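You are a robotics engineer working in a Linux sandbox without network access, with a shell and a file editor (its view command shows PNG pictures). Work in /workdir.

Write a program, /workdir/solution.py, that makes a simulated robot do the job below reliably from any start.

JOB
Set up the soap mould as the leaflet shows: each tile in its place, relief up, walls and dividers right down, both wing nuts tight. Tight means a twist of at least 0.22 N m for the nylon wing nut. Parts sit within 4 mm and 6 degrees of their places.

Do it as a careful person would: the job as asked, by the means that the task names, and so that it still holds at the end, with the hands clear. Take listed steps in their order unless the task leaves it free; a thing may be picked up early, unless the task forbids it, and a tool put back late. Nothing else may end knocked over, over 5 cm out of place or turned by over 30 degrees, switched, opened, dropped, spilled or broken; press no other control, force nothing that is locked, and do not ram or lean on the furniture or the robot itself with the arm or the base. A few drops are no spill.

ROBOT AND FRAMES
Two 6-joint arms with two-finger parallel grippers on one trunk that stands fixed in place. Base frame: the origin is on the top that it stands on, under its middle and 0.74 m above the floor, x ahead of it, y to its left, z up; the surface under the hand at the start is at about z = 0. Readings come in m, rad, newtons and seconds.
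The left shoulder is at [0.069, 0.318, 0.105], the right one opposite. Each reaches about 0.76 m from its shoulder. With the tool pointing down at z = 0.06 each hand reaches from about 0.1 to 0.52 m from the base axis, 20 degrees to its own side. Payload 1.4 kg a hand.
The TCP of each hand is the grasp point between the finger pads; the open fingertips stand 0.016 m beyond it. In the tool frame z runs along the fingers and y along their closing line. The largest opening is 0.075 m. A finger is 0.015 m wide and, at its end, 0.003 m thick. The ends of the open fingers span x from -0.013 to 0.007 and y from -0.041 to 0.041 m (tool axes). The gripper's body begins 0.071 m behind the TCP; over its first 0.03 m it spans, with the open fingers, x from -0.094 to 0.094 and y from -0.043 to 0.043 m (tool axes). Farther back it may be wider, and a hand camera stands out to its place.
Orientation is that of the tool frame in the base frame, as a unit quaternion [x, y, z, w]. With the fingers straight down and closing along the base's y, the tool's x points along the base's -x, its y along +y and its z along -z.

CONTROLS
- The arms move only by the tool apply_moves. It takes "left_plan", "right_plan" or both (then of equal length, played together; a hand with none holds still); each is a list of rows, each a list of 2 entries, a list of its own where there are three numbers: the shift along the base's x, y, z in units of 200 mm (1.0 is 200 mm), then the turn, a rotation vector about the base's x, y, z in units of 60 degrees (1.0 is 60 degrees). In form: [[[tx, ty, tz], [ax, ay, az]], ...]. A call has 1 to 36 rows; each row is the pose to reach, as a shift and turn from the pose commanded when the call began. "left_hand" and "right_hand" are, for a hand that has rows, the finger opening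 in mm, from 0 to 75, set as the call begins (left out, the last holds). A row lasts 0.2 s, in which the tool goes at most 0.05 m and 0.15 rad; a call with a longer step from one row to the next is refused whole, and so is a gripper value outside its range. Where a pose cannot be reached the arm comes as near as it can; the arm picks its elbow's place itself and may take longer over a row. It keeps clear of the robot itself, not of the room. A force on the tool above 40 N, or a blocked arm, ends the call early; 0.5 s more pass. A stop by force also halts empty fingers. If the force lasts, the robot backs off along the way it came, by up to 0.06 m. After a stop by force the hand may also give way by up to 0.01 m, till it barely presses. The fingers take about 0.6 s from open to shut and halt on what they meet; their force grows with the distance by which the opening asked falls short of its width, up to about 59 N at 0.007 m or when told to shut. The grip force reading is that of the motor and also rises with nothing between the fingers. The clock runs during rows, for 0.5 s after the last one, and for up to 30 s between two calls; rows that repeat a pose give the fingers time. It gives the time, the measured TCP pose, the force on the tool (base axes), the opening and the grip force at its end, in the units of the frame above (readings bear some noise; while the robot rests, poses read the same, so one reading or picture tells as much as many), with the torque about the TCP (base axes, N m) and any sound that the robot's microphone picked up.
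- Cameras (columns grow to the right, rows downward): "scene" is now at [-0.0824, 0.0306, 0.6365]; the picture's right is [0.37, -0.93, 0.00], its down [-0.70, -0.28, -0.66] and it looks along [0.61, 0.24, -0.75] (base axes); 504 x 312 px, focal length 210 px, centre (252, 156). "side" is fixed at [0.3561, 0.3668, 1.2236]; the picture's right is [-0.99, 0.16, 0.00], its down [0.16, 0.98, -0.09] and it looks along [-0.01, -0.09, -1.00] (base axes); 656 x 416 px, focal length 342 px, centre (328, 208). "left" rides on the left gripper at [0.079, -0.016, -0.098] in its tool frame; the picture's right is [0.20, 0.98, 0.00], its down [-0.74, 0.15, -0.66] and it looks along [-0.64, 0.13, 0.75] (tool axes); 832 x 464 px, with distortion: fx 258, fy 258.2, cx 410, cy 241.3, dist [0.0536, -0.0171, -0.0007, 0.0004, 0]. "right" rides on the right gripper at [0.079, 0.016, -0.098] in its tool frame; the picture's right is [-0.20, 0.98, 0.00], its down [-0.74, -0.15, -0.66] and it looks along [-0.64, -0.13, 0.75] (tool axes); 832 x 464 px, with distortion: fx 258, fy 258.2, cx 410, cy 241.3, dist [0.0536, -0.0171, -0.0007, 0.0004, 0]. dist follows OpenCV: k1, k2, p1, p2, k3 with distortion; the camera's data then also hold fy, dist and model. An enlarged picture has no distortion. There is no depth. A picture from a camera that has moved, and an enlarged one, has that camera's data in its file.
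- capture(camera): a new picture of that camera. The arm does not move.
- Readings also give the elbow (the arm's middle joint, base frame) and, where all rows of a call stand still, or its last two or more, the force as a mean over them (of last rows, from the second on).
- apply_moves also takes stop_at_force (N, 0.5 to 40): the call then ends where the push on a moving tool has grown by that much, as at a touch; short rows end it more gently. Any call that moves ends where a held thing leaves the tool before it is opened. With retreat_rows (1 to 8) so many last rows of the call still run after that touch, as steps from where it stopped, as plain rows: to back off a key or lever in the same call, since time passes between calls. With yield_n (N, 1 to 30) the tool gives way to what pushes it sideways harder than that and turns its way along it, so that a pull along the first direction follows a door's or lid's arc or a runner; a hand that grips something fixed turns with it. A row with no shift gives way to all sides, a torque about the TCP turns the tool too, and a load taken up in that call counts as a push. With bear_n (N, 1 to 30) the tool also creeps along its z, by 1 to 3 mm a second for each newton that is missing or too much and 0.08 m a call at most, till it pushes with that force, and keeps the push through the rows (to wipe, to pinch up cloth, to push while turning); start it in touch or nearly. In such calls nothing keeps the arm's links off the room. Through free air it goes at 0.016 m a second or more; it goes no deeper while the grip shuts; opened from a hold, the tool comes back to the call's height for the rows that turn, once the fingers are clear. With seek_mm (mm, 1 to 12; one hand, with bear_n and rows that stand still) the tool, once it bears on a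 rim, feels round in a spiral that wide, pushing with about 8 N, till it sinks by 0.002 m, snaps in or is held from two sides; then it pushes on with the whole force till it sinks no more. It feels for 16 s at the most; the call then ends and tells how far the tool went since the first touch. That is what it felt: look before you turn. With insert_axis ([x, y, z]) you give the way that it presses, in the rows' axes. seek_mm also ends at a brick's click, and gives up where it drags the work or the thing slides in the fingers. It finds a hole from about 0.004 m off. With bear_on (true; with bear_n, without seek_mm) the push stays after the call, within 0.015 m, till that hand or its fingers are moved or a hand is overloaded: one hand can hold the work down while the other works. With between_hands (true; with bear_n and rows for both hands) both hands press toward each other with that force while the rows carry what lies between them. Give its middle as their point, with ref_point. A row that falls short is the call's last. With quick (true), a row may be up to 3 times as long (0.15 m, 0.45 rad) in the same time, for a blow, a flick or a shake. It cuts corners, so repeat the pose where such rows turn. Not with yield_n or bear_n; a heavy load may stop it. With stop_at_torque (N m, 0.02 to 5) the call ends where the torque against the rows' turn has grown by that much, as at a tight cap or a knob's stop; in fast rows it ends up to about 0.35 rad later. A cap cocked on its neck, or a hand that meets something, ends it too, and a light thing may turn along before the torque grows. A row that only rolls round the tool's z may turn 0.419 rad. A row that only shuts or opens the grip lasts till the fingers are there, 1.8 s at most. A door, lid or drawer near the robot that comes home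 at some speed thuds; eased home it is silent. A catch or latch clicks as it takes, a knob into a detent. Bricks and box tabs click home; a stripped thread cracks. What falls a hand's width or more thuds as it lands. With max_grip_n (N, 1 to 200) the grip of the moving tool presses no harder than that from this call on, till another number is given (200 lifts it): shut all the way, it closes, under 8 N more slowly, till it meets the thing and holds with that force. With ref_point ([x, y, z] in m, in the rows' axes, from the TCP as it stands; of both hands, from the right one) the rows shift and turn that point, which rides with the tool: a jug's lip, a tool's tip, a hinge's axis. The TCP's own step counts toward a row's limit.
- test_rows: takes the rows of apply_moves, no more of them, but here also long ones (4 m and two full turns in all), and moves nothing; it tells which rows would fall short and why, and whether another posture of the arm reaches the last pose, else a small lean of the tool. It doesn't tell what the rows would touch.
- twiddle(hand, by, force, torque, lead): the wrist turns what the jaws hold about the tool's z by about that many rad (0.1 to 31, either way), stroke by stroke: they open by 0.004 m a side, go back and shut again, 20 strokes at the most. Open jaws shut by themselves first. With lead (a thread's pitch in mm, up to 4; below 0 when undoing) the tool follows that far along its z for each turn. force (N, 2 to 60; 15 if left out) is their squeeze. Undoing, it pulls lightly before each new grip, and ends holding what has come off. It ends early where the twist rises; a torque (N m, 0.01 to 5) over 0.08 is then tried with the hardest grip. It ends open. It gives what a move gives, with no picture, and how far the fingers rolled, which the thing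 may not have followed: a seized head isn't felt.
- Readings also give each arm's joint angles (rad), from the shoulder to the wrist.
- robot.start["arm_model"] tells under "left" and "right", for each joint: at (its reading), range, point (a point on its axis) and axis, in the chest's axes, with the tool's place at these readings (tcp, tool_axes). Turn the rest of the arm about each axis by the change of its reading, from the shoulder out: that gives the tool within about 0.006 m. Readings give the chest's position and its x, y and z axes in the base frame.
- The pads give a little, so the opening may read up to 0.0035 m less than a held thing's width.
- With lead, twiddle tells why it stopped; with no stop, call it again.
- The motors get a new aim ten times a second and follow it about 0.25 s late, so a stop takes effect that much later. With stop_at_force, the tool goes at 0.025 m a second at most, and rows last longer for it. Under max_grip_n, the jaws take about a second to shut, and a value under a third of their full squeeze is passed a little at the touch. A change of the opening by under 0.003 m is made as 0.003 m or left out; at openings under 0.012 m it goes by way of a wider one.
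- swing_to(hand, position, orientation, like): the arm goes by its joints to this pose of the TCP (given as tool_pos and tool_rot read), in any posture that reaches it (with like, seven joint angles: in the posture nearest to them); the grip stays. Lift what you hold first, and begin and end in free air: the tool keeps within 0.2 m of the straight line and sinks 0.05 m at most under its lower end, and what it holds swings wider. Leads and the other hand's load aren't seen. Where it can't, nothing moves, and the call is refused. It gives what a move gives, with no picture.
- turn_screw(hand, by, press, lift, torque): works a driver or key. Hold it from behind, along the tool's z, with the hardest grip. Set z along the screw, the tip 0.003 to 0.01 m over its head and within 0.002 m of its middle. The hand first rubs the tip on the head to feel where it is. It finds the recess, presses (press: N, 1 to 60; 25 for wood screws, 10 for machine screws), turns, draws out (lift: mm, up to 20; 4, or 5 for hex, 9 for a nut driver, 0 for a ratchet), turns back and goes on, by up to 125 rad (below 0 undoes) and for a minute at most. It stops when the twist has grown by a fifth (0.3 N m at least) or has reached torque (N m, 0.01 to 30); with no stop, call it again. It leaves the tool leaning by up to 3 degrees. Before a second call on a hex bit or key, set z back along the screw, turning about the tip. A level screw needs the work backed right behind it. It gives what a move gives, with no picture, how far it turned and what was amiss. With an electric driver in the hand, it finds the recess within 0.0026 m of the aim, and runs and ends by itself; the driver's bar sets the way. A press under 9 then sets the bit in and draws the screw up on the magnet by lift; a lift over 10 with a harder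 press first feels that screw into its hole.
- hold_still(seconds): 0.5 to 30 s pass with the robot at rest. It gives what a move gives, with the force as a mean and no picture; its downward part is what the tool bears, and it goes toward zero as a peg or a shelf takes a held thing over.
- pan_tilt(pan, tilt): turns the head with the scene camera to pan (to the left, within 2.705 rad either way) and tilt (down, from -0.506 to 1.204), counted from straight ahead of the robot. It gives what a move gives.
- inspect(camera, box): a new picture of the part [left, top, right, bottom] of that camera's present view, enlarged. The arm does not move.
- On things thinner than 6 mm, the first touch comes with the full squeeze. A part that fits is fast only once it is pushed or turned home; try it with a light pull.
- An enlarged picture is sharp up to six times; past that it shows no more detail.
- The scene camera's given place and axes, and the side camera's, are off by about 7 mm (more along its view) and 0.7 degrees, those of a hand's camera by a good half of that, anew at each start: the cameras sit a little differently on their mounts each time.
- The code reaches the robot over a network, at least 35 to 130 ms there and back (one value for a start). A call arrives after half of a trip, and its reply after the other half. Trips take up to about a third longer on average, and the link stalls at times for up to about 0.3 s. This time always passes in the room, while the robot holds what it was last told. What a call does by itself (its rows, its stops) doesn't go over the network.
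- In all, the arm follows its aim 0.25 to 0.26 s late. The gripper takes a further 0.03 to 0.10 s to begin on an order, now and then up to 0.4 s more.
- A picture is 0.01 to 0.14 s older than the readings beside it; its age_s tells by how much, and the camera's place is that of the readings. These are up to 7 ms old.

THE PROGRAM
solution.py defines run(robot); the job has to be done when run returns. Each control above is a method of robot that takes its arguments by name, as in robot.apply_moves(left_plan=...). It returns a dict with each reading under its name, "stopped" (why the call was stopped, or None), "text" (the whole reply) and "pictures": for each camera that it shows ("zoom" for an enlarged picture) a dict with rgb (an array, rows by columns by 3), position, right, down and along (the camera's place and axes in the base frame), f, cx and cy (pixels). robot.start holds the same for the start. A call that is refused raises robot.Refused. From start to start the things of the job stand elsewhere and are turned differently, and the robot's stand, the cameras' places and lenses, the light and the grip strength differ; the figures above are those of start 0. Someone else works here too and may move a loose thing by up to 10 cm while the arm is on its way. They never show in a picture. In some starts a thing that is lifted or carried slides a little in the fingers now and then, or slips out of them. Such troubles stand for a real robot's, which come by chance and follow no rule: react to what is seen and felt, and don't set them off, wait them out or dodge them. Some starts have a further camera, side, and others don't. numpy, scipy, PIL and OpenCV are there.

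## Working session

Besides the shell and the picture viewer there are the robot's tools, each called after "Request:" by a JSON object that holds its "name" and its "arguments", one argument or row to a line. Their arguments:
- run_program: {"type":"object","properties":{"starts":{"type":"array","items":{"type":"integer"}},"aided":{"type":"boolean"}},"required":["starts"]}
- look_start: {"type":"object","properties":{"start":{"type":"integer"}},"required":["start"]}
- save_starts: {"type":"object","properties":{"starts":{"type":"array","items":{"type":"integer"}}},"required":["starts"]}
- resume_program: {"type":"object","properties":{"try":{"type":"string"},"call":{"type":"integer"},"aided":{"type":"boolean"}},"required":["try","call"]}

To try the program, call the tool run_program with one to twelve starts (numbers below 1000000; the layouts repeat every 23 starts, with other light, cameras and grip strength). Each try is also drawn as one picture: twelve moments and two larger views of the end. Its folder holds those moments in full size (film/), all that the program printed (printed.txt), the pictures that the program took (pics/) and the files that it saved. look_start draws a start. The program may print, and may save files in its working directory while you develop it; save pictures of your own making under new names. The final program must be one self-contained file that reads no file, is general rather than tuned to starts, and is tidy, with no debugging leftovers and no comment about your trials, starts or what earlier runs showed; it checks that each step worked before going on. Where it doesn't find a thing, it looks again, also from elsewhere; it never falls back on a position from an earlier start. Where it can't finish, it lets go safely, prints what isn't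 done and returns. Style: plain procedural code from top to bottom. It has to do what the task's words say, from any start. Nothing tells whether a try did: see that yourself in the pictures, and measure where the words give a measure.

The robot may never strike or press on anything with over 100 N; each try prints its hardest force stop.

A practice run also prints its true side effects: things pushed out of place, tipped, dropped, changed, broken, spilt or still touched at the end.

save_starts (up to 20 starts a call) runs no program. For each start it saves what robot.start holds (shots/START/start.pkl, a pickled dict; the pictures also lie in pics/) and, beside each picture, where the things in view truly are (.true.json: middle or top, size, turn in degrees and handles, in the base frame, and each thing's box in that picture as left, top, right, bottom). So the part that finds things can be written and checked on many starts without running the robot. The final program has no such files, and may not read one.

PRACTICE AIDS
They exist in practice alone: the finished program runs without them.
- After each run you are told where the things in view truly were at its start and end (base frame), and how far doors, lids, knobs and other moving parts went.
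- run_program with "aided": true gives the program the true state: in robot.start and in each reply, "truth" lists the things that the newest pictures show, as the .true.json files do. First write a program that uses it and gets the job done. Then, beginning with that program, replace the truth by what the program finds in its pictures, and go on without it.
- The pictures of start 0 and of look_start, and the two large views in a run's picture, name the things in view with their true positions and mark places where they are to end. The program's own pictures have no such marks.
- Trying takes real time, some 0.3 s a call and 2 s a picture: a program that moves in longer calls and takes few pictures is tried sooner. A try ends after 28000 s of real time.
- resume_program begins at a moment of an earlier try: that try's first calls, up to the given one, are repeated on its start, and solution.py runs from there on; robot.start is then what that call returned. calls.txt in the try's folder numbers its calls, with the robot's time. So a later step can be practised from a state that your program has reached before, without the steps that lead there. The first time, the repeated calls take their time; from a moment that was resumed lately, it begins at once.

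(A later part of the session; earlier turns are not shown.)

```bash
cd /workdir; cat src/1_geometry* src/2_shapes*
```

```text
"""Sets up the soap mould: tiles, side walls, end blocks, dividers, cleats and wing nuts, in the leaflet's order.

Parts are found by fitting their edges to the camera pictures. Part sizes are written in mm, all else is in m and rad.
"""
import cv2
import numpy as np
from scipy.optimize import least_squares
from scipy.spatial import ConvexHull
from scipy.spatial.transform import Rotation


# ---------------------------------------------------------------- poses

def rot(vector):
    return Rotation.from_rotvec(np.array(vector, float)).as_matrix()


def rotvec(R):
    return Rotation.from_matrix(np.array(R)).as_rotvec()


def about(axis, angle):
    angle, i, j = np.asarray(angle, float), (axis + 1) % 3, (axis + 2) % 3
    R = np.zeros(angle.shape + (3, 3))
    R[..., axis, axis] = 1
    R[..., i, i] = R[..., j, j] = np.cos(angle)
    R[..., j, i], R[..., i, j] = np.sin(angle), -np.sin(angle)
    return R


def rx(angle):
    return about(0, angle)


def ry(angle):
    return about(1, angle)


def rz(angle):
    return about(2, angle)


def pose(R=np.eye(3), p=(0, 0, 0)):
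    p = np.asarray(p, float)
    T = np.zeros(np.broadcast_shapes(R.shape[:-2], p.shape[:-1]) + (4, 4))
    T[..., :3, :3], T[..., :3, 3], T[..., 3, 3] = R, p, 1
    return T


def shift(x, y, z):
    return pose(p=(x, y, z))


def inv(T):
    return np.linalg.inv(T)


def apply(T, points):
    return np.asarray(points, float) @ T[:3, :3].T + T[:3, 3]


def nudged(T, d):
    return pose(rot(d[3:]) @ T[:3, :3], T[:3, 3] + d[:3])


def offset(A, B):
    """The shift and turn that take pose B to pose A."""
    return np.r_[A[:3, 3] - B[:3, 3], rotvec(A[:3, :3] @ B[:3, :3].T)]


def turned(T, R, centre):
    return pose(R, centre - R @ centre) @ T


def heading(T):
    return np.arctan2(T[1, 0], T[0, 0])


def norm(v):
    return np.linalg.norm(v, axis=-1)


# ---------------------------------------------------------------- the arms

SIDE = {"left": 1.0, "right": -1.0}
ARMS = list(SIDE)
DOWN = np.diag([-1.0, 1.0, -1.0])
Q_LOW = np.array([-2.583, -1.536, 0.035, -1.536, 0.035, -2.059])
Q_HIGH = np.array([3.019, 2.059, 3.054, 1.536, 3.107, 2.059])
Q_REST = np.array([-0.2, -0.6, 1.4, 0.9, np.pi / 2, 0.0])
SHOULDER, UPPER, FORE, FORE_BEND, WRIST = 0.1048, 0.264, np.hypot(0.245, 0.06), np.arctan2(0.06, 0.245), 0.074
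TCP_FROM_WRIST = np.array([0.044, 0.0, 0.1662])


def other_arm(arm):
    return ARMS[1 - ARMS.index(arm)]


def arm_foot(arm):
    return np.array([0.06, 0.3 * SIDE[arm], 0.0])


def forward(arm, q):
    """Tool poses for joint angles (the last axis of q)."""
    q, s = np.moveaxis(np.asarray(q, float), -1, 0), -SIDE[arm]
    a1, a2, a3 = q[1], q[1] + q[2] - FORE_BEND, q[1] + q[2] + q[3]
    r = 0.02 + UPPER * np.sin(a1) + FORE * np.sin(a2) + WRIST * np.sin(a3)
    z = SHOULDER + UPPER * np.cos(a1) + FORE * np.cos(a2) + WRIST * np.cos(a3)
    R = rz(s * q[0]) @ ry(a3 - np.pi) @ rx(-s * (q[4] - np.pi / 2)) @ rz(-s * q[5]) @ DOWN
    return pose(R, arm_foot(arm) + np.stack([r * np.cos(q[0]), s * r * np.sin(q[0]), z], -1) + R @ TCP_FROM_WRIST)


def links(arm, q):
    """The frames of the upper arm, the forearm and the wrist, each at the link's inner end with z along it."""
    upper = pose(rz(-SIDE[arm] * q[..., 0]), arm_foot(arm)) @ pose(ry(q[..., 1]), (0.02, 0, SHOULDER))
    fore = upper @ pose(ry(q[..., 2] - FORE_BEND), (0, 0, UPPER))
    return upper, fore, fore @ pose(ry(q[..., 3] + FORE_BEND), (0, 0, FORE))


def inverse(arm, T):
    """Elbow-up joint angles for tool poses, and how far (rad) each stays inside the arm's reach."""
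    s = -SIDE[arm]
    wrist = T[..., :3, 3] - T[..., :3, :3] @ TCP_FROM_WRIST - arm_foot(arm)
    yaw = np.arctan2(wrist[..., 1], wrist[..., 0])
    M = rz(-yaw) @ T[..., :3, :3] @ DOWN
    a3 = np.pi + np.arctan2(M[..., 0, 2], M[..., 2, 2])
    r = np.hypot(wrist[..., 0], wrist[..., 1]) - 0.02 - WRIST * np.sin(a3)
    z = wrist[..., 2] - SHOULDER - WRIST * np.cos(a3)
    cosine = (r * r + z * z - UPPER ** 2 - FORE ** 2) / (2 * UPPER * FORE)
    bend = np.arccos(np.clip(cosine, -1, 0.99))
    a1 = np.arctan2(r, z) - np.arctan2(FORE * np.sin(bend), UPPER + FORE * np.cos(bend))
    q = np.stack([s * yaw, a1, bend + FORE_BEND, a3 - a1 - bend - FORE_BEND,
                  np.pi / 2 + s * np.arcsin(np.clip(M[..., 1, 2], -1, 1)), -s * np.arctan2(M[..., 1, 0], M[..., 1, 1])], -1)
    return q, np.minimum((0.97 - cosine) * 1.5, (r - 0.06) * 5)


def sag(q):
    """How far the joints give under the arm's own weight."""
    none = 0 * q[..., 0]
    return 0.008 * np.stack([none, np.sin(q[..., 1]), none, np.sin(q[..., 1:4].sum(-1)), np.cos(q[..., 4]), none], -1)


def joints_for(job, arm, T):
    """The joint readings that truly bring the tool to the poses T, and their least margin to a limit."""
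    q, margin = inverse(arm, inv(job["stand"][arm]) @ T)
    q = q - sag(q) - job["joint_error"][arm]
    return q, np.minimum(margin, np.minimum(q - Q_LOW, Q_HIGH - q).min(-1))


def tool_for(job, arm, q):
    q = q + job["joint_error"][arm]
    return job["stand"][arm] @ forward(arm, q + sag(q))


# ---------------------------------------------------------------- shapes, made of convex solids

COLOURS = {"table": (150, 126, 95), "red": (150, 86, 66), "pine": (200, 163, 106), "white": (225, 228, 228),
           "pink": (228, 125, 175), "yellow": (235, 188, 45), "green": (62, 155, 80), "steel": (165, 168, 172),
           "hole": (42, 30, 22), "black": (68, 67, 69), "room": (150, 150, 150), "unknown": (128, 128, 128)}
MATERIALS = list(COLOURS)
ALBEDO = np.array(list(COLOURS.values()), float)


def cuboid(x0, x1, y0, y1, z0, z1):
    return [(x, y, z) for x in (x0, x1) for y in (y0, y1) for z in (z0, z1)]


def bevelled(x0, x1, y0, y1, z0, z1):
    (x0, x1), (y0, y1) = sorted((x0, x1)), sorted((y0, y1))
    return cuboid(x0, x1, y0, y1, z0, z1 - 3) + cuboid(x0 + 1.5, x1 - 1.5, y0 + 1.5, y1 - 1.5, z1, z1)[::2]


def ring(x, z, radius, n=12):
    return [(x + radius * np.cos(a), radius * np.sin(a), z) for a in np.arange(n) * 2 * np.pi / n]


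def bore(top, radius):
    return "hole", ring(0, top - 1, radius) + ring(0, top + 0.05, radius)


def shape(solids):
    """Packs (material, corners in mm) pairs into planes for ray casting, boxes and points along the edges."""
    planes, points, tangents = [], [], []
    for _, corners in solids:
        corners = np.array(corners, float) / 1000
        faces = ConvexHull(corners).equations
        faces = faces[np.unique(np.round(faces, 5) + 0.0, axis=0, return_index=True)[1]]
        on = (np.abs(corners @ faces[:, :3].T + faces[:, 3]) < 2e-6).astype(int)
        for i, j in zip(*np.nonzero(np.triu(on @ on.T >= 2, 1))):
            n = max(int(norm(corners[j] - corners[i]) / 0.001), 1)
            points.append(corners[i] + (np.arange(n)[:, None] + 0.5) / n * (corners[j] - corners[i]))
            tangents.append(np.tile((corners[j] - corners[i]) / n, (n, 1)))
        planes.append(faces)
    boxes = np.array([[np.min(corners, 0), np.max(corners, 0)] for _, corners in solids]) / 1000
    return {"planes": planes, "material": [MATERIALS.index(m) for m, _ in solids], "points": np.vstack(points),
            "tangents": np.vstack(tangents), "boxes": boxes, "box": np.array([boxes[:, 0].min(0), boxes[:, 1].max(0)])}


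FLOOR, CLEAT_TOP, STUD_TOP, STUD_X, GROOVE_X = 18, 82, 94, 122.8, 36.5


def base_solids():
    solids = [("red", cuboid(-152, 152, -78, 78, 6, FLOOR)), ("unknown", cuboid(-152, 152, -78, 78, 0, 6))]
    for k in (-1, 1):
        x = k * STUD_X
        solids += [("red", bevelled(-152, 152, k * 78, k * 66.3, FLOOR, FLOOR + 9)),
                   ("red", bevelled(k * 152, k * 140.6, -66.3, 66.3, FLOOR, FLOOR + 9)),
                   ("steel", ring(x, 79, 3) + ring(x, STUD_TOP - 1, 3) + ring(x, STUD_TOP, 2)),
                   ("unknown", ring(x, FLOOR, 3, 6) + ring(x, 79, 3, 6))]
        solids += [("pine", bevelled(x - 22, x + 22, k * 16.5, k * 36.5, FLOOR, FLOOR + 6)) for x in (-73, 0, 73)]
    return solids


def between_grooves(half_length, half_groove):
    a, b = GROOVE_X - half_groove, GROOVE_X + half_groove
    return [(-half_length, -b), (-a, a), (b, half_length)]


def finger_solids(k):
    def section(z, back, thickness):
        return [(x, k * y, z) for x in (back, 7.5) for y in (0.3, thickness + 0.3)]
    return [section(16, -5, 2.8) + section(-12.7, -27.6, 7.8), section(-12.7, -27.6, 7.8) + section(-60, -48, 27.6)]


WING = [(6.5, 1.6), (13.2, 4.2), (19, 12.2), (19, 19.2), (14.3, 21), (6, 11.1)]
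SHAPES = {
    "base": shape(base_solids()),
    "rack": shape([("pine", cuboid(x - 8, x + 8, a, b, 0, top)) for x in (-105, -35, 35, 105)
                   for a, b, top in ((-36, -26.6, 20.5), (-21.4, 21.4, 20.5), (26.6, 36, 20.5), (-36, 36, 5))]
                  + [("pine", cuboid(-105, 105, -10, 10, 0, 5))]),
    "leaf": shape([("green", cuboid(-33.5, 33.5, -23.5, 23.5, 0, 12.3))]),
    "sun": shape([("yellow", cuboid(-33.5, 33.5, -23.5, 23.5, 0, 12.3))]),
    "flower": shape([("pink", cuboid(-33.5, 33.5, -23.5, 23.5, 0, 12.3))]),
    "wall": shape([("pine", cuboid(-140, 140, -2, 7, 0, 50))]
                  + [("pine", cuboid(a, b, -7, -2, 0, 50)) for a, b in between_grooves(140, 2.9)]
                  + [("hole", cuboid(x - 2.9, x + 2.9, -6.7, -2, 0.5, 49.5)) for x in (-GROOVE_X, GROOVE_X)]),
    "block": shape([("pine", cuboid(-10, 15, -51, 51, 0, 50)), bore(50, 3.75), ("hole", cuboid(-14.7, -10, -2.9, 2.9, 0.5, 49.5))]
                   + [("pine", cuboid(-15, -10, k * 2.9, k * 51, 0, 50)) for k in (-1, 1)]),
    "long divider": shape([("white", cuboid(-111.5, 111.5, -2, 2, 0, 25))]
                          + [("white", cuboid(a, b, -2, 2, 25, 50)) for a, b in between_grooves(111.5, 2.7)]),
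    "short divider": shape([("white", cuboid(-55.5, 55.5, -2, 2, 25, 50))]
                           + [("white", cuboid(k * 2.7, k * 55.5, -2, 2, 0, 25)) for k in (-1, 1)]),
    "cleat": shape([("red", cuboid(-15, 15, -78, 78, 10, 24)), bore(24, 3.85)]
                   + [("red", cuboid(-15, 15, k * 68, k * 78, 0, 10)) for k in (-1, 1)]),
    "nut": shape([("black", ring(0, 0, 7.3, 16) + ring(0, 10.8, 7.3, 16)), bore(10.8, 3.7)]
                 + [("black", [(k * x, y, z) for x, z in WING for y in (-2, 2)]) for k in (-1, 1)]),
}
TILES, DIVIDERS = ("leaf", "sun", "flower"), ("long divider", "short divider")
FINGERS = {k: shape(list(zip(("black", "unknown"), finger_solids(k)))) for k in (-1, 1)}
FINGER_MASKS = {k: shape([("unknown", [(x + np.sign(x) * 1.2, y + k * (1 if abs(y) > 1 else -1), z + 1.2) for x, y, z in corners])
                          for corners in finger_solids(k)]) for k in (-1, 1)}
HAND_MASK = shape([("unknown", cuboid(-82, 12, -68, 68, -110, -56)), ("unknown", cuboid(-88, 0, -45, 45, -270, -110)),
                   ("unknown", cuboid(60, 105, -38, 38, -125, -78)), ("unknown", cuboid(0, 65, -22, 22, -150, -105))])
LINK_MASK = shape([("unknown", cuboid(-58, 58, -48, 48, -45, 300))])
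WRIST_MASK = shape([("unknown", cuboid(-92, 35, -36, 36, 35, 108))])


def place_on_base(x, y, z, yaw):
    return pose(rz(yaw), np.array([x, y, z]) / 1000)


# The leaflet's steps. Each lists (kind, pose on the base); the tile pattern looks the same from either long side.
# A nut is listed where it rests on its stud before the thread takes.
STEPS = [
    [(kind, place_on_base(k * x, k * 26.5, FLOOR, 0)) for k in (-1, 1) for x, kind in zip((-73, 0, 73), TILES)],
    [("wall", place_on_base(0, 59, FLOOR, 0)), ("wall", place_on_base(0, -59, FLOOR, np.pi))],
    [("block", place_on_base(STUD_X, 0, FLOOR, 0)), ("block", place_on_base(-STUD_X, 0, FLOOR, np.pi))],
    [("long divider", place_on_base(0, 0, FLOOR, 0))],
    [("short divider", place_on_base(k * GROOVE_X, 0, FLOOR, np.pi / 2)) for k in (-1, 1)],
    [("cleat", place_on_base(k * STUD_X, 0, CLEAT_TOP - 24, 0)) for k in (-1, 1)],
    [("nut", place_on_base(k * STUD_X, 0, CLEAT_TOP + 6, 0)) for k in (-1, 1)],
]

# The heights over its seat at which a part meets an edge of the mould and may catch.
CATCHES = {**dict.fromkeys(TILES, (0.006,)), "wall": (0.013, 0.008), "block": (0.076, 0.05, 0.013), "long divider": (0.05, 0.013),
           "short divider": (0.05, 0.025, 0.013), "cleat": (0.026, 0.01), "nut": (0.006,)}
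ENTRY = {kind: heights[0] for kind, heights in CATCHES.items()}


def middle(kind):
    return SHAPES[kind]["box"].mean(0)


def alike(kind):
    """The turns that leave a part looking the same."""
    half_turn = ry(np.pi) if kind == "wall" else rx(np.pi) if kind == "block" else rz(np.pi)
    return [np.eye(4), turned(np.eye(4), half_turn, middle(kind))]


def flipped(kind):
    """The half turn that leaves a part's outline as it is but brings its grooves, slots or relief to the other side."""
    return turned(np.eye(4), rz(np.pi) if kind in ("wall", "block") else rx(np.pi), middle(kind))


def resting(kind, R, x=0.0, y=0.0):
    """The pose of a part that is turned by R and lies on the bench with its middle over x, y."""
    centre = R @ middle(kind)
    return pose(R, [x - centre[0], y - centre[1], -(SHAPES[kind]["points"] @ R[2]).min()])


def rest_turns(kind):
    """The ways in which a part can lie on the bench, the usual one first."""
    if kind == "nut":
        return [rx(np.pi / 2) @ rz(roll) for roll in (0.26, -0.26, 0)] + [np.eye(3)]
    over = {"wall": [rx(np.pi / 2), rx(-np.pi / 2)], "block": [ry(np.pi / 2), ry(-np.pi / 2)], "cleat": [ry(np.pi / 2), ry(np.pi)],
            "long divider": [rx(np.pi / 2)], "short divider": [rx(np.pi / 2)], "base": [], "rack": []}
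    return [np.eye(3)] + over.get(kind, [rx(np.pi)])


def levelled(kind, T):
    """The nearest pose in which the part rests on the bench, and how far (m, at its ends) T is from that."""
    ups = np.array([(R @ turn[:3, :3])[2] for R in rest_turns(kind) for turn in alike(kind)])
    up = T[:3, :3] @ ups[np.argmax(ups @ T[2, :3])]
    flat = resting(kind, rot(np.cross(up, [0, 0, 1]) / np.sinc(np.arccos(min(up[2], 1)) / np.pi)) @ T[:3, :3], *apply(T, middle(kind))[:2])
    return flat, apart(kind, T, flat)


def lies_flat(kind, T):
    return kind == "nut" and abs(T[2, 2]) < 0.5 and T[2, 3] < 0.0125


def corners_of(box):
    return np.array(cuboid(*box.T.ravel()))


def apart(kind, A, B):
    """The farthest that a corner of a part lies from where it would be in another pose."""
    corners = corners_of(SHAPES[kind]["box"])
    return norm(apply(A, corners) - apply(B, corners)).max()


def nearest_alike(kind, goal, T):
    return min((goal @ turn for turn in alike(kind)), key=lambda A: apart(kind, A, T))
```

```bash
cd /workdir; cat src/3_vision* src/5_motion*
```

```text
# ---------------------------------------------------------------- fitting shapes to pictures

OPPONENT = np.array([[0.33, 0.33, 0.33], [2.5, -2.5, 0.0], [0.0, 2.0, -2.0]], np.float32)


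def opponent(rgb):
    """Brightness, red against green and green against blue, on a log scale."""
    return np.log(rgb + 10).astype(np.float32) @ OPPONENT.T


def camera_pose(picture):
    R = np.array([picture["right"], picture["down"], picture["along"]]).T
    return pose(Rotation.from_matrix(R).as_matrix(), picture["position"])


def make_view(picture, body, mount):
    """A picture whose camera sits at mount on the named body."""
    return {"rgb": cv2.GaussianBlur(picture["rgb"].astype(np.float32), (0, 0), 0.6), "f": picture["f"],
            "centre": np.array([picture["cx"], picture["cy"]]) - 0.5, "size": np.array(picture["rgb"].shape[1::-1]),
            "body": body, "mount": mount, "reported": camera_pose(picture)}


def project(view, points):
    return view["centre"] + view["f"] * points[..., :2] / np.maximum(points[..., 2:], 1e-3)


def rays_of(view, camera, uv):
    return np.c_[(uv - view["centre"]) / view["f"], np.ones(len(uv))] @ camera[:3, :3].T


def sample(image, uv):
    flat = uv.reshape(-1, 2).astype(np.float32)
    padded = np.vstack([flat, np.zeros((1024 - len(flat) % 1024, 2), np.float32)]).reshape(-1, 1024, 2)
    out = cv2.remap(image, padded, None, cv2.INTER_LINEAR, borderMode=cv2.BORDER_REPLICATE)
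    return out.reshape(-1, *image.shape[2:])[:len(flat)].reshape(uv.shape[:-1] + image.shape[2:])


def cast(origin, rays, placed):
    """The first hit of each ray: its depth, material and surface normal. placed holds (name, shape, pose)."""
    depth = np.where(rays[:, 2] < -1e-6, -origin[2] / np.minimum(rays[:, 2], -1e-6), 9.0)
    material = np.where(depth < 2, MATERIALS.index("table"), MATERIALS.index("room"))
    normal = np.tile([0.0, 0.0, 1.0], (len(rays), 1))
    depth = depth * 1.1 + 0.01
    for _, solid, T in placed:
        o, d = (origin - T[:3, 3]) @ T[:3, :3], rays @ T[:3, :3] + 1e-12
        a, b = (solid["box"][0] - 1e-4 - o) / d, (solid["box"][1] + 1e-4 - o) / d
        near = np.nonzero(np.maximum(np.minimum(a, b).max(1), 0) < np.maximum(a, b).min(1))[0]
        for faces, m in zip(solid["planes"], solid["material"] if len(near) else []):
            slope = faces[:, :3] @ d[near].T + 1e-15
            t = -(faces[:, :3] @ o + faces[:, 3])[:, None] / slope
            t_in = np.where(slope < 0, t, -9)
            enter = t_in.max(0)
            hit = (enter < np.where(slope > 0, t, 9).min(0)) & (enter > 0) & (enter < depth[near])
            k = near[hit]
            depth[k], material[k], normal[k] = enter[hit], m, faces[t_in[:, hit].argmax(0), :3] @ T[:3, :3].T
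    return depth, material, normal


def visible_edges(view, scene, poses, wanted, spacing):
    """Edge points of the wanted bodies that show in a view, each with the colour step expected across it.

    scene holds (name of a body, shape, the shape's pose on that body)."""
    camera, scene = poses[view["body"]] @ view["mount"], scene + view.get("only here", [])
    placed = [(name, solid, poses[name] @ local) for name, solid, local in scene]
    found = [np.zeros((0, 9))]
    for k, (name, solid, T) in enumerate(placed):
        if name in wanted and set(solid["material"]) != {MATERIALS.index("unknown")}:
            M = inv(camera) @ T
            points = apply(M, solid["points"])
            uv = project(view, points)
            step = project(view, points + solid["tangents"] @ M[:3, :3].T) - uv
            length = norm(step) + 1e-9
            keep = np.nonzero((points[:, 2] > 0.02) & (uv > 4).all(1) & (uv < view["size"] - 5).all(1))[0]
            keep = keep[np.diff(np.floor(np.cumsum(length[keep]) / spacing), prepend=0) > 0]
            found.append(np.c_[np.full(len(keep), k), apply(scene[k][2], solid["points"][keep]), uv[keep],
                               step[keep, ::-1] * [1, -1] / length[keep, None], points[keep, 2]])
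    found = np.vstack(found)
    found = found[cast(camera[:3, 3], rays_of(view, camera, found[:, 4:6]), placed)[0] > found[:, 8] - 0.0008]
    uv, across, n = found[:, 4:6], found[:, 6:8], len(found)
    depth, material, normal = cast(camera[:3, 3], rays_of(view, camera, np.vstack([uv - across, uv + across])), placed)
    up = normal[:, 2]
    colour = opponent(ALBEDO[material] * (0.52 + 0.48 * up * np.abs(up).clip(0.5) * np.where(up > 0, 1, 0.4))[:, None])
    change, known = colour[n:] - colour[:n], material != MATERIALS.index("unknown")
    black = material == MATERIALS.index("black")
    keep = (norm(change) > 0.2) & known[:n] & known[n:] & ~(black[:n] & black[n:])
    keep &= np.minimum(depth[:n], depth[n:]) > found[:, 8] - 0.012
    found = found[keep]
    return {"body": np.array([scene[int(k)][0] for k in found[:, 0]], str), "point": found[:, 1:4],
            "uv": found[:, 4:6], "across": found[:, 6:8], "change": change[keep]}


def edge_candidates(view, edges, reach):
    """Up to three places along each edge's normal where the picture changes in the expected way, and how well."""
    t = np.arange(-int(reach) - 3, int(reach) + 4)
    across = edges["across"]
    line = edges["uv"][:, None] + t[None, :, None] * across[:, None]
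    profile = sum(sample(view["rgb"], line + k * (across[:, None, ::-1] * [1, -1])) for k in (-1.5, 0, 1.5)) / 3
    colour = opponent(profile)
    step = colour[:, 4:] - colour[:, :-4] + colour[:, 3:-1] - colour[:, 1:-3]
    size = norm(edges["change"])[:, None]
    agree = np.einsum("ntc,nc->nt", step, edges["change"] / size)
    quality = np.clip(agree / 1.8 / np.minimum(size, 0.9), 0, 1) * np.clip(1.5 * agree / (norm(step) + 1e-6), 0, 1)
    by_shade_alone = norm(edges["change"][:, 1:])[:, None] < 0.35
    quality = np.maximum(quality, by_shade_alone * np.clip(norm(step) - 0.15, 0, 0.25))
    slope = norm(profile[:, 3:-1] - profile[:, 1:-3])
    a, b, c = slope[:, :-2], slope[:, 1:-1], slope[:, 2:]
    quality = np.where((b >= a) & (b > c) & (b > 4) & (quality[:, 1:-1] > 0.12), quality[:, 1:-1], 0)
    at = t[3:-3] + 0.5 * (a - c) / np.minimum(a - 2 * b + c, -1e-6) + (edges["uv"] * across).sum(1, keepdims=True)
    best = np.argsort(-quality, axis=1)[:, :3]
    return np.take_along_axis(at, best, 1), np.take_along_axis(quality, best, 1)


def edge_points(edges, poses):
    world = np.zeros_like(edges["point"])
    for name in set(edges["body"]):
        k = edges["body"] == name
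        world[k] = apply(poses[name], edges["point"][k])
    return world


def edge_residuals(view, edges, poses, free, width):
    """Each edge point's gap (pixels) to its best candidate, its weight, and how the free bodies change the gap."""
    camera = poses[view["body"]] @ view["mount"]
    world, across = edge_points(edges, poses), edges["across"]
    points = apply(inv(camera), world)
    gaps = (project(view, points) * across).sum(1, keepdims=True) - edges["at"]
    merit = edges["quality"] * np.clip(1 - (gaps / width) ** 2, 0, 1) ** 2
    best = merit.argmax(1)[:, None]
    push = view["f"] / points[:, 2:] * np.c_[across, -(across * points[:, :2]).sum(1) / points[:, 2]] @ camera[:3, :3].T
    J = np.zeros((len(gaps), 6 * len(free)))
    for i, name in enumerate(free):
        sign = (edges["body"] == name) - float(view["body"] == name)
        k = np.nonzero(sign)[0]
        J[k, 6 * i:6 * i + 6] = sign[k, None] * np.c_[push[k], np.cross(world[k] - poses[name][:3, 3], push[k])]
    return np.take_along_axis(gaps, best, 1)[:, 0], np.take_along_axis(merit, best, 1)[:, 0], J


def prior(body, parent, nominal, mm, degrees, frame=None):
    """Says that a body lies at nominal on its parent, give or take a shift and a turn in a frame on that parent."""
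    sigma = np.r_[np.broadcast_to(mm, 3) / 1000, np.radians(np.broadcast_to(degrees, 3))]
    return {"body": body, "parent": parent, "nominal": nominal, "sigma": sigma, "frame": pose(p=nominal[:3, 3]) if frame is None else frame}


def lever(arm_of_lever):
    """Takes a shift and turn to the shift and turn of a point that lies so far off."""
    L = np.eye(6)
    L[:3, 3:] = np.cross(arm_of_lever, np.eye(3))
    return L


def prior_terms(priors, poses, free):
    H, g = 1e-6 * np.eye(6 * len(free)), np.zeros(6 * len(free))
    for p in priors:
        T, P = poses[p["body"]], poses[p["parent"]] if p["parent"] else np.eye(4)
        frame = P @ p["frame"]
        A = np.kron(np.eye(2), frame[:3, :3].T) / p["sigma"][:, None] @ lever(frame[:3, 3] - (P @ p["nominal"])[:3, 3])
        J = np.zeros((6, 6 * len(free)))
        J[:, 6 * free.index(p["body"]):][:, :6] = A
        if p["parent"] in free:
            J[:, 6 * free.index(p["parent"]):][:, :6] = -A @ lever(T[:3, 3] - P[:3, 3])
        H += J.T @ J
        g += J.T @ A @ offset(T, P @ p["nominal"])
    return H, g


def fit(views, scene, poses, priors, wanted, reaches=(8, 4, 3), spacing=5.0):
    """Moves the bodies that have a prior till the wanted edges meet the pictures' edges.

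    Gives the poses, each wanted body's share of edge points found and their number, and each moved body's covariance."""
    poses, free = dict(poses), [p["body"] for p in priors]
    for reach in reaches:
        seen = [(view, visible_edges(view, scene, poses, wanted, spacing)) for view in views]
        seen = [(view, edges) for view, edges in seen if len(edges["uv"])]
        for view, edges in seen:
            edges["at"], edges["quality"] = edge_candidates(view, edges, reach)
        for width in np.linspace(1.6, 0.6, 4) * reach:
            H, g = prior_terms(priors, poses, free)
            for view, edges in seen:
                gap, weight, J = edge_residuals(view, edges, poses, free, width)
                weight = weight / max(width / 2.5, 1) ** 2
                H += J.T @ (J * weight[:, None])
                g += J.T @ (gap * weight)
            for name, d in zip(free, -np.linalg.solve(H, g).reshape(-1, 6)):
                poses[name] = nudged(poses[name], d)
    found, count = dict.fromkeys(wanted, 0), dict.fromkeys(wanted, 0)
    for view, edges in seen:
        gap, weight, _ = edge_residuals(view, edges, poses, [], 2.5)
        for name, good in zip(edges["body"], (weight > 0.1) & (np.abs(gap) < 1.3)):
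            found[name], count[name] = found[name] + good, count[name] + 1
    covariance = np.linalg.inv(H)
    return {"poses": poses, "share": {name: found[name] / (count[name] + 3) for name in wanted}, "count": count,
            "covariance": {name: covariance[6 * i:6 * i + 6, 6 * i:6 * i + 6] for i, name in enumerate(free)}}


def gradient_maps(view, blur):
    if blur not in view.setdefault("maps", {}):
        scale = max(blur / 1.5, 1)
        colour = opponent(cv2.resize(view["rgb"], None, fx=1 / scale, fy=1 / scale, interpolation=cv2.INTER_AREA))
        g = np.stack([cv2.Sobel(colour, cv2.CV_32F, 1, 0), cv2.Sobel(colour, cv2.CV_32F, 0, 1)]) / 4
        g /= np.sqrt((g ** 2).sum((0, 3), keepdims=True) + 0.25 ** 2)
        view["maps"][blur] = [cv2.GaussianBlur(half, (0, 0), min(blur / scale, 1.2)) for half in g], scale
    return view["maps"][blur]


def search(views, scene, poses, moved, wanted, mm, degrees, frame=None):
    """A coarse search: moves some bodies together, by about so much in the given frame, to where the edges fit best."""
    rng = np.random.default_rng(0)
    frame = pose(p=poses[moved[0]][:3, 3]) if frame is None else frame
    axes, centre = frame[:3, :3], frame[:3, 3]
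    spread = np.r_[np.broadcast_to(mm, 3) / 1000, np.radians(np.broadcast_to(degrees, 3))]
    seen = []
    for view in views:
        edges = visible_edges(view, scene, poses, wanted, 6.0)
        k = np.nonzero(np.isin(edges["body"], moved) != (view["body"] in moved))[0]
        k = rng.permutation(k)[:260 // len(views)]
        if len(k):
            way = edges["change"][k] / norm(edges["change"][k])[:, None]
            seen.append((view, edge_points(edges, poses)[k] - centre, edges["across"][k], way))
    if not seen:
        return dict(poses)

    def places(d, view, points):
        R, moves = rot(d[:, 3:] @ axes.T), d[:, None, :3] @ axes.T
        camera = poses[view["body"]] @ view["mount"]
        points = (points - moves) @ R if view["body"] in moved else points @ R.transpose(0, 2, 1) + moves
        return project(view, (points + centre - camera[:3, 3]) @ camera[:3, :3])

    d = np.vstack([np.zeros(6), rng.normal(size=(1200, 6)) * spread])
    stray = max(np.median(norm(places(d[:50], view, points) - places(d[:1], view, points))) for view, points, _, _ in seen)
    for blur in [b for b in (12, 8, 5, 3) if b < stray / 2.2] + [2, 1.5]:
        score = -0.004 * ((d / (spread + 1e-9)) ** 2).sum(1) * sum(len(points) for _, points, _, _ in seen)
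        for view, points, across, way in seen:
            (gx, gy), scale = gradient_maps(view, blur)
            uv = places(d, view, points)
            at = (uv + 0.5) / scale - 0.5
            answer = ((sample(gx, at) * across[:, :1] + sample(gy, at) * across[:, 1:]) * way).sum(2)
            score += (np.maximum(answer, -0.05) * ((uv > 0) & (uv < view["size"])).all(2)).sum(1)
        best = d[np.argsort(-score)[:20]]
        step = spread * min(0.45, blur / stray) * rng.uniform(0.3, 1.3, (600, 1))
        d = np.vstack([best, np.repeat(best, 30, 0) + rng.normal(size=(600, 6)) * step])
    M = pose(p=axes @ best[0, :3]) @ turned(np.eye(4), rot(axes @ best[0, 3:]), centre)
    return {name: M @ T if name in moved else T for name, T in poses.items()}


# ---------------------------------------------------------------- moving

class Setback(Exception):
    """A step did not work; the message says what was seen or felt."""


def note(job, reply):
    job["now"].update(reply)
    return reply


def read_pose(job, arm):
    return pose(Rotation.from_quat(job["now"][arm + "_tool_rot"]).as_matrix(), job["now"][arm + "_tool_pos"])


def joints(job, arm):
    return inverse(arm, read_pose(job, arm))[0]


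def tool(job, arm):
    return tool_for(job, arm, joints(job, arm))


def opening(job, arm):
    return job["now"][arm + "_opening"]


def aim(job, arm):
    """Where the tool was last told to go."""
    return tool_for(job, arm, job["command"][arm])


def play(job, arm, path, jaws=None, **options):
    """Sends the arm through a list of joint angles, a row each. Gives the reason if it was stopped."""
    path = [job["command"][arm]] + [np.clip(q, Q_LOW + 0.005, Q_HIGH - 0.005) for q in path]
    rows = [path[0]]
    for a, b in zip(path, path[1:]):
        d = offset(forward(arm, b), forward(arm, a))
        rows += list(np.linspace(a, b, int(max(norm(d[:3]) / 0.044, norm(d[3:]) / 0.135)) + 2)[1:])
    if jaws is not None:
        options[arm + "_hand"] = float(np.clip(jaws * 1000, 0, 75))
    for first in range(0, len(rows) - 1, 36):
        poses = forward(arm, rows[first:first + 37])
        plan = [(offset(T, poses[0]) / np.repeat([0.2, np.pi / 3], 3)).reshape(2, 3).tolist() for T in poses[1:]]
        stopped = note(job, job["robot"].apply_moves(**{arm + "_plan": plan}, **options))["stopped"]
        job["command"][arm] = joints(job, arm) if stopped else rows[first + len(plan)]
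        if stopped or "bear_n" in options:
            job["adrift"].add(arm)
        held = job["held"]
        if held and held["arm"] == arm:
            job["poses"][held["name"]] = tool(job, arm) @ held["in_hand"]
            if opening(job, arm) < held["least opening"]:
                job["held"] = None
                job["doubted"].add(held["name"])
                raise Setback(f"the {job['kind'][held['name']]} slipped out of the fingers")
        if stopped:
            return stopped
    return None


def line(start, end, step):
    d = offset(end, start)
    n = int(max(norm(d[:3]), 0.2 * norm(d[3:])) / step - 1e-6) + 1
    return [nudged(start, d * k / n) for k in range(1, n + 1)]


def glide(job, arm, targets, step=0.015, **options):
    """Moves the tool along straight lines through the targets."""
    corners = [aim(job, arm)] + list(targets)
    poses = [T for a, b in zip(corners, corners[1:]) for T in line(a, b, step)]
    return play(job, arm, joints_for(job, arm, np.array(poses))[0], **options)


def set_jaws(job, arm, width, force=200):
    play(job, arm, [job["command"][arm]], jaws=width, max_grip_n=force)


def lag(job, arm):
    """How far the aim lies beyond the tool, which weight and friction hold back."""
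    limit = np.repeat([0.016, 0.08], 3)
    return np.clip(offset(aim(job, arm), tool(job, arm)), -limit, limit)


def reach(job, arm, target, **options):
    return glide(job, arm, [nudged(target, lag(job, arm))], **options)


def move_by(job, arm, x=0.0, y=0.0, z=0.0, **options):
    return glide(job, arm, [shift(x, y, z) @ aim(job, arm)], **options)


def line_up(job, arm, target, points, within, way=(0, 0, -1), trim=None):
    """Comes at the target along way, again and again, till the points that ride with the tool land within so much."""
    trim, way = lag(job, arm) if trim is None else trim, np.array(way, float)
    for n in range(9):
        near = nudged(target, trim)
        stopped = glide(job, arm, [pose(p=-0.009 * way) @ near, near], step=0.006)
        if stopped:
            raise Setback(f"the {arm} hand was stopped while lining up: {stopped}")
        error = offset(target, tool(job, arm))
        misses = error[:3] + np.cross(error[3:], points - target[:3, 3])
        if norm(np.cross(misses, way)).max() < within * (1 + 0.12 * n) and abs(error[:3] @ way) < 0.003:
            break
        trim = trim + error * (0.8 if n < 2 else 0.5)
    job["hanging"] = {"force": job["now"][arm + "_force"][2], "lag": lag(job, arm)}


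def bearing_force(job, arm):
    """How much harder the tool is pushed up than when it last hung free."""
    return job["now"][arm + "_force"][2] - job["hanging"]["force"]


def lower(job, arm, target, press=4.0):
    """Lowers the tool to the target, pressing lightly where it hangs back. Gives how far above it ends."""
    for n in range(6):
        error = offset(target, tool(job, arm))
        if n and (error[2] > -0.001 or bearing_force(job, arm) > press or lag(job, arm)[2] < -0.0155):
            break
        down = max(error[2] - 0.0005, -0.004) if n else error[2]
        if glide(job, arm, [nudged(aim(job, arm), np.r_[error[:2] / 2, down, error[3:] / 2])], step=0.005, stop_at_force=20):
            break
    return tool(job, arm)[2, 3] - target[2, 3]


def ease_off(job, arm):
    glide(job, arm, [shift(0, 0, 0.001) @ tool(job, arm)])


def holds(job, arm):
    return job["held"] is not None and job["held"]["arm"] == arm


def travel(job, arm, q, jaws=None):
    """Takes the arm to the joint angles q, over and around what is on the bench. An idle other arm is put to rest first."""
    other, held = other_arm(arm), job["held"]
    if not holds(job, other) and np.abs(q - Q_REST).max() > 0.01:
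        rest(job, other)
    job["out"].add(arm)
    job["joint_error"][arm] = job["calibration"][arm]
    balls, around = hand_balls(arm, opening(job, arm)), obstacles(job, [held["name"]] if holds(job, arm) else [])
    if holds(job, arm):
        balls = np.vstack([balls, part_balls(job["kind"][held["name"]], held["in_hand"])])
    if other in job["out"]:
        around["blocks"] = around["blocks"] + hand_blocks(tool(job, other), opening(job, other)) + link_blocks(job, other, joints(job, other))
    path, room, lack = route(job, arm, job["command"][arm], q, balls, around)
    tools = tool_for(job, arm, path)
    turn = np.abs(np.diff(path, axis=0)).max(1)
    gone = np.maximum(norm(np.diff(tools[:, :3, 3], axis=0)), 0.3 * turn) / np.clip(room[1:], 0.012, 0.036)
    time = np.r_[0, np.cumsum(gone + 1e-6)]
    rows = np.array([np.interp(np.linspace(0, time[-1], int(time[-1]) + 2)[1:], time, angles) for angles in path.T]).T
    stopped = play(job, arm, list(rows) + [q], jaws=jaws)
    if stopped:
        raise Setback(f"the {arm} arm was stopped on its way: {stopped}")
    if arm in job["adrift"] and room[-1] > 0.008:
        T = forward(arm, q)
        try:
            note(job, job["robot"].swing_to(hand=arm, position=T[:3, 3].tolist(), orientation=Rotation.from_matrix(T[:3, :3]).as_quat().tolist(),
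                                            like=np.insert(q, 2, 0).tolist()))
            job["adrift"].discard(arm)
        except job["robot"].Refused:
            pass


def travel_to(job, arm, T, jaws=None):
    job["joint_error"][arm] = job["calibration"][arm]
    travel(job, arm, np.clip(joints_for(job, arm, T)[0], Q_LOW + 0.01, Q_HIGH - 0.01), jaws)


def rest(job, arm):
    if arm in job["out"]:
        travel(job, arm, Q_REST)
        job["out"].discard(arm)
```

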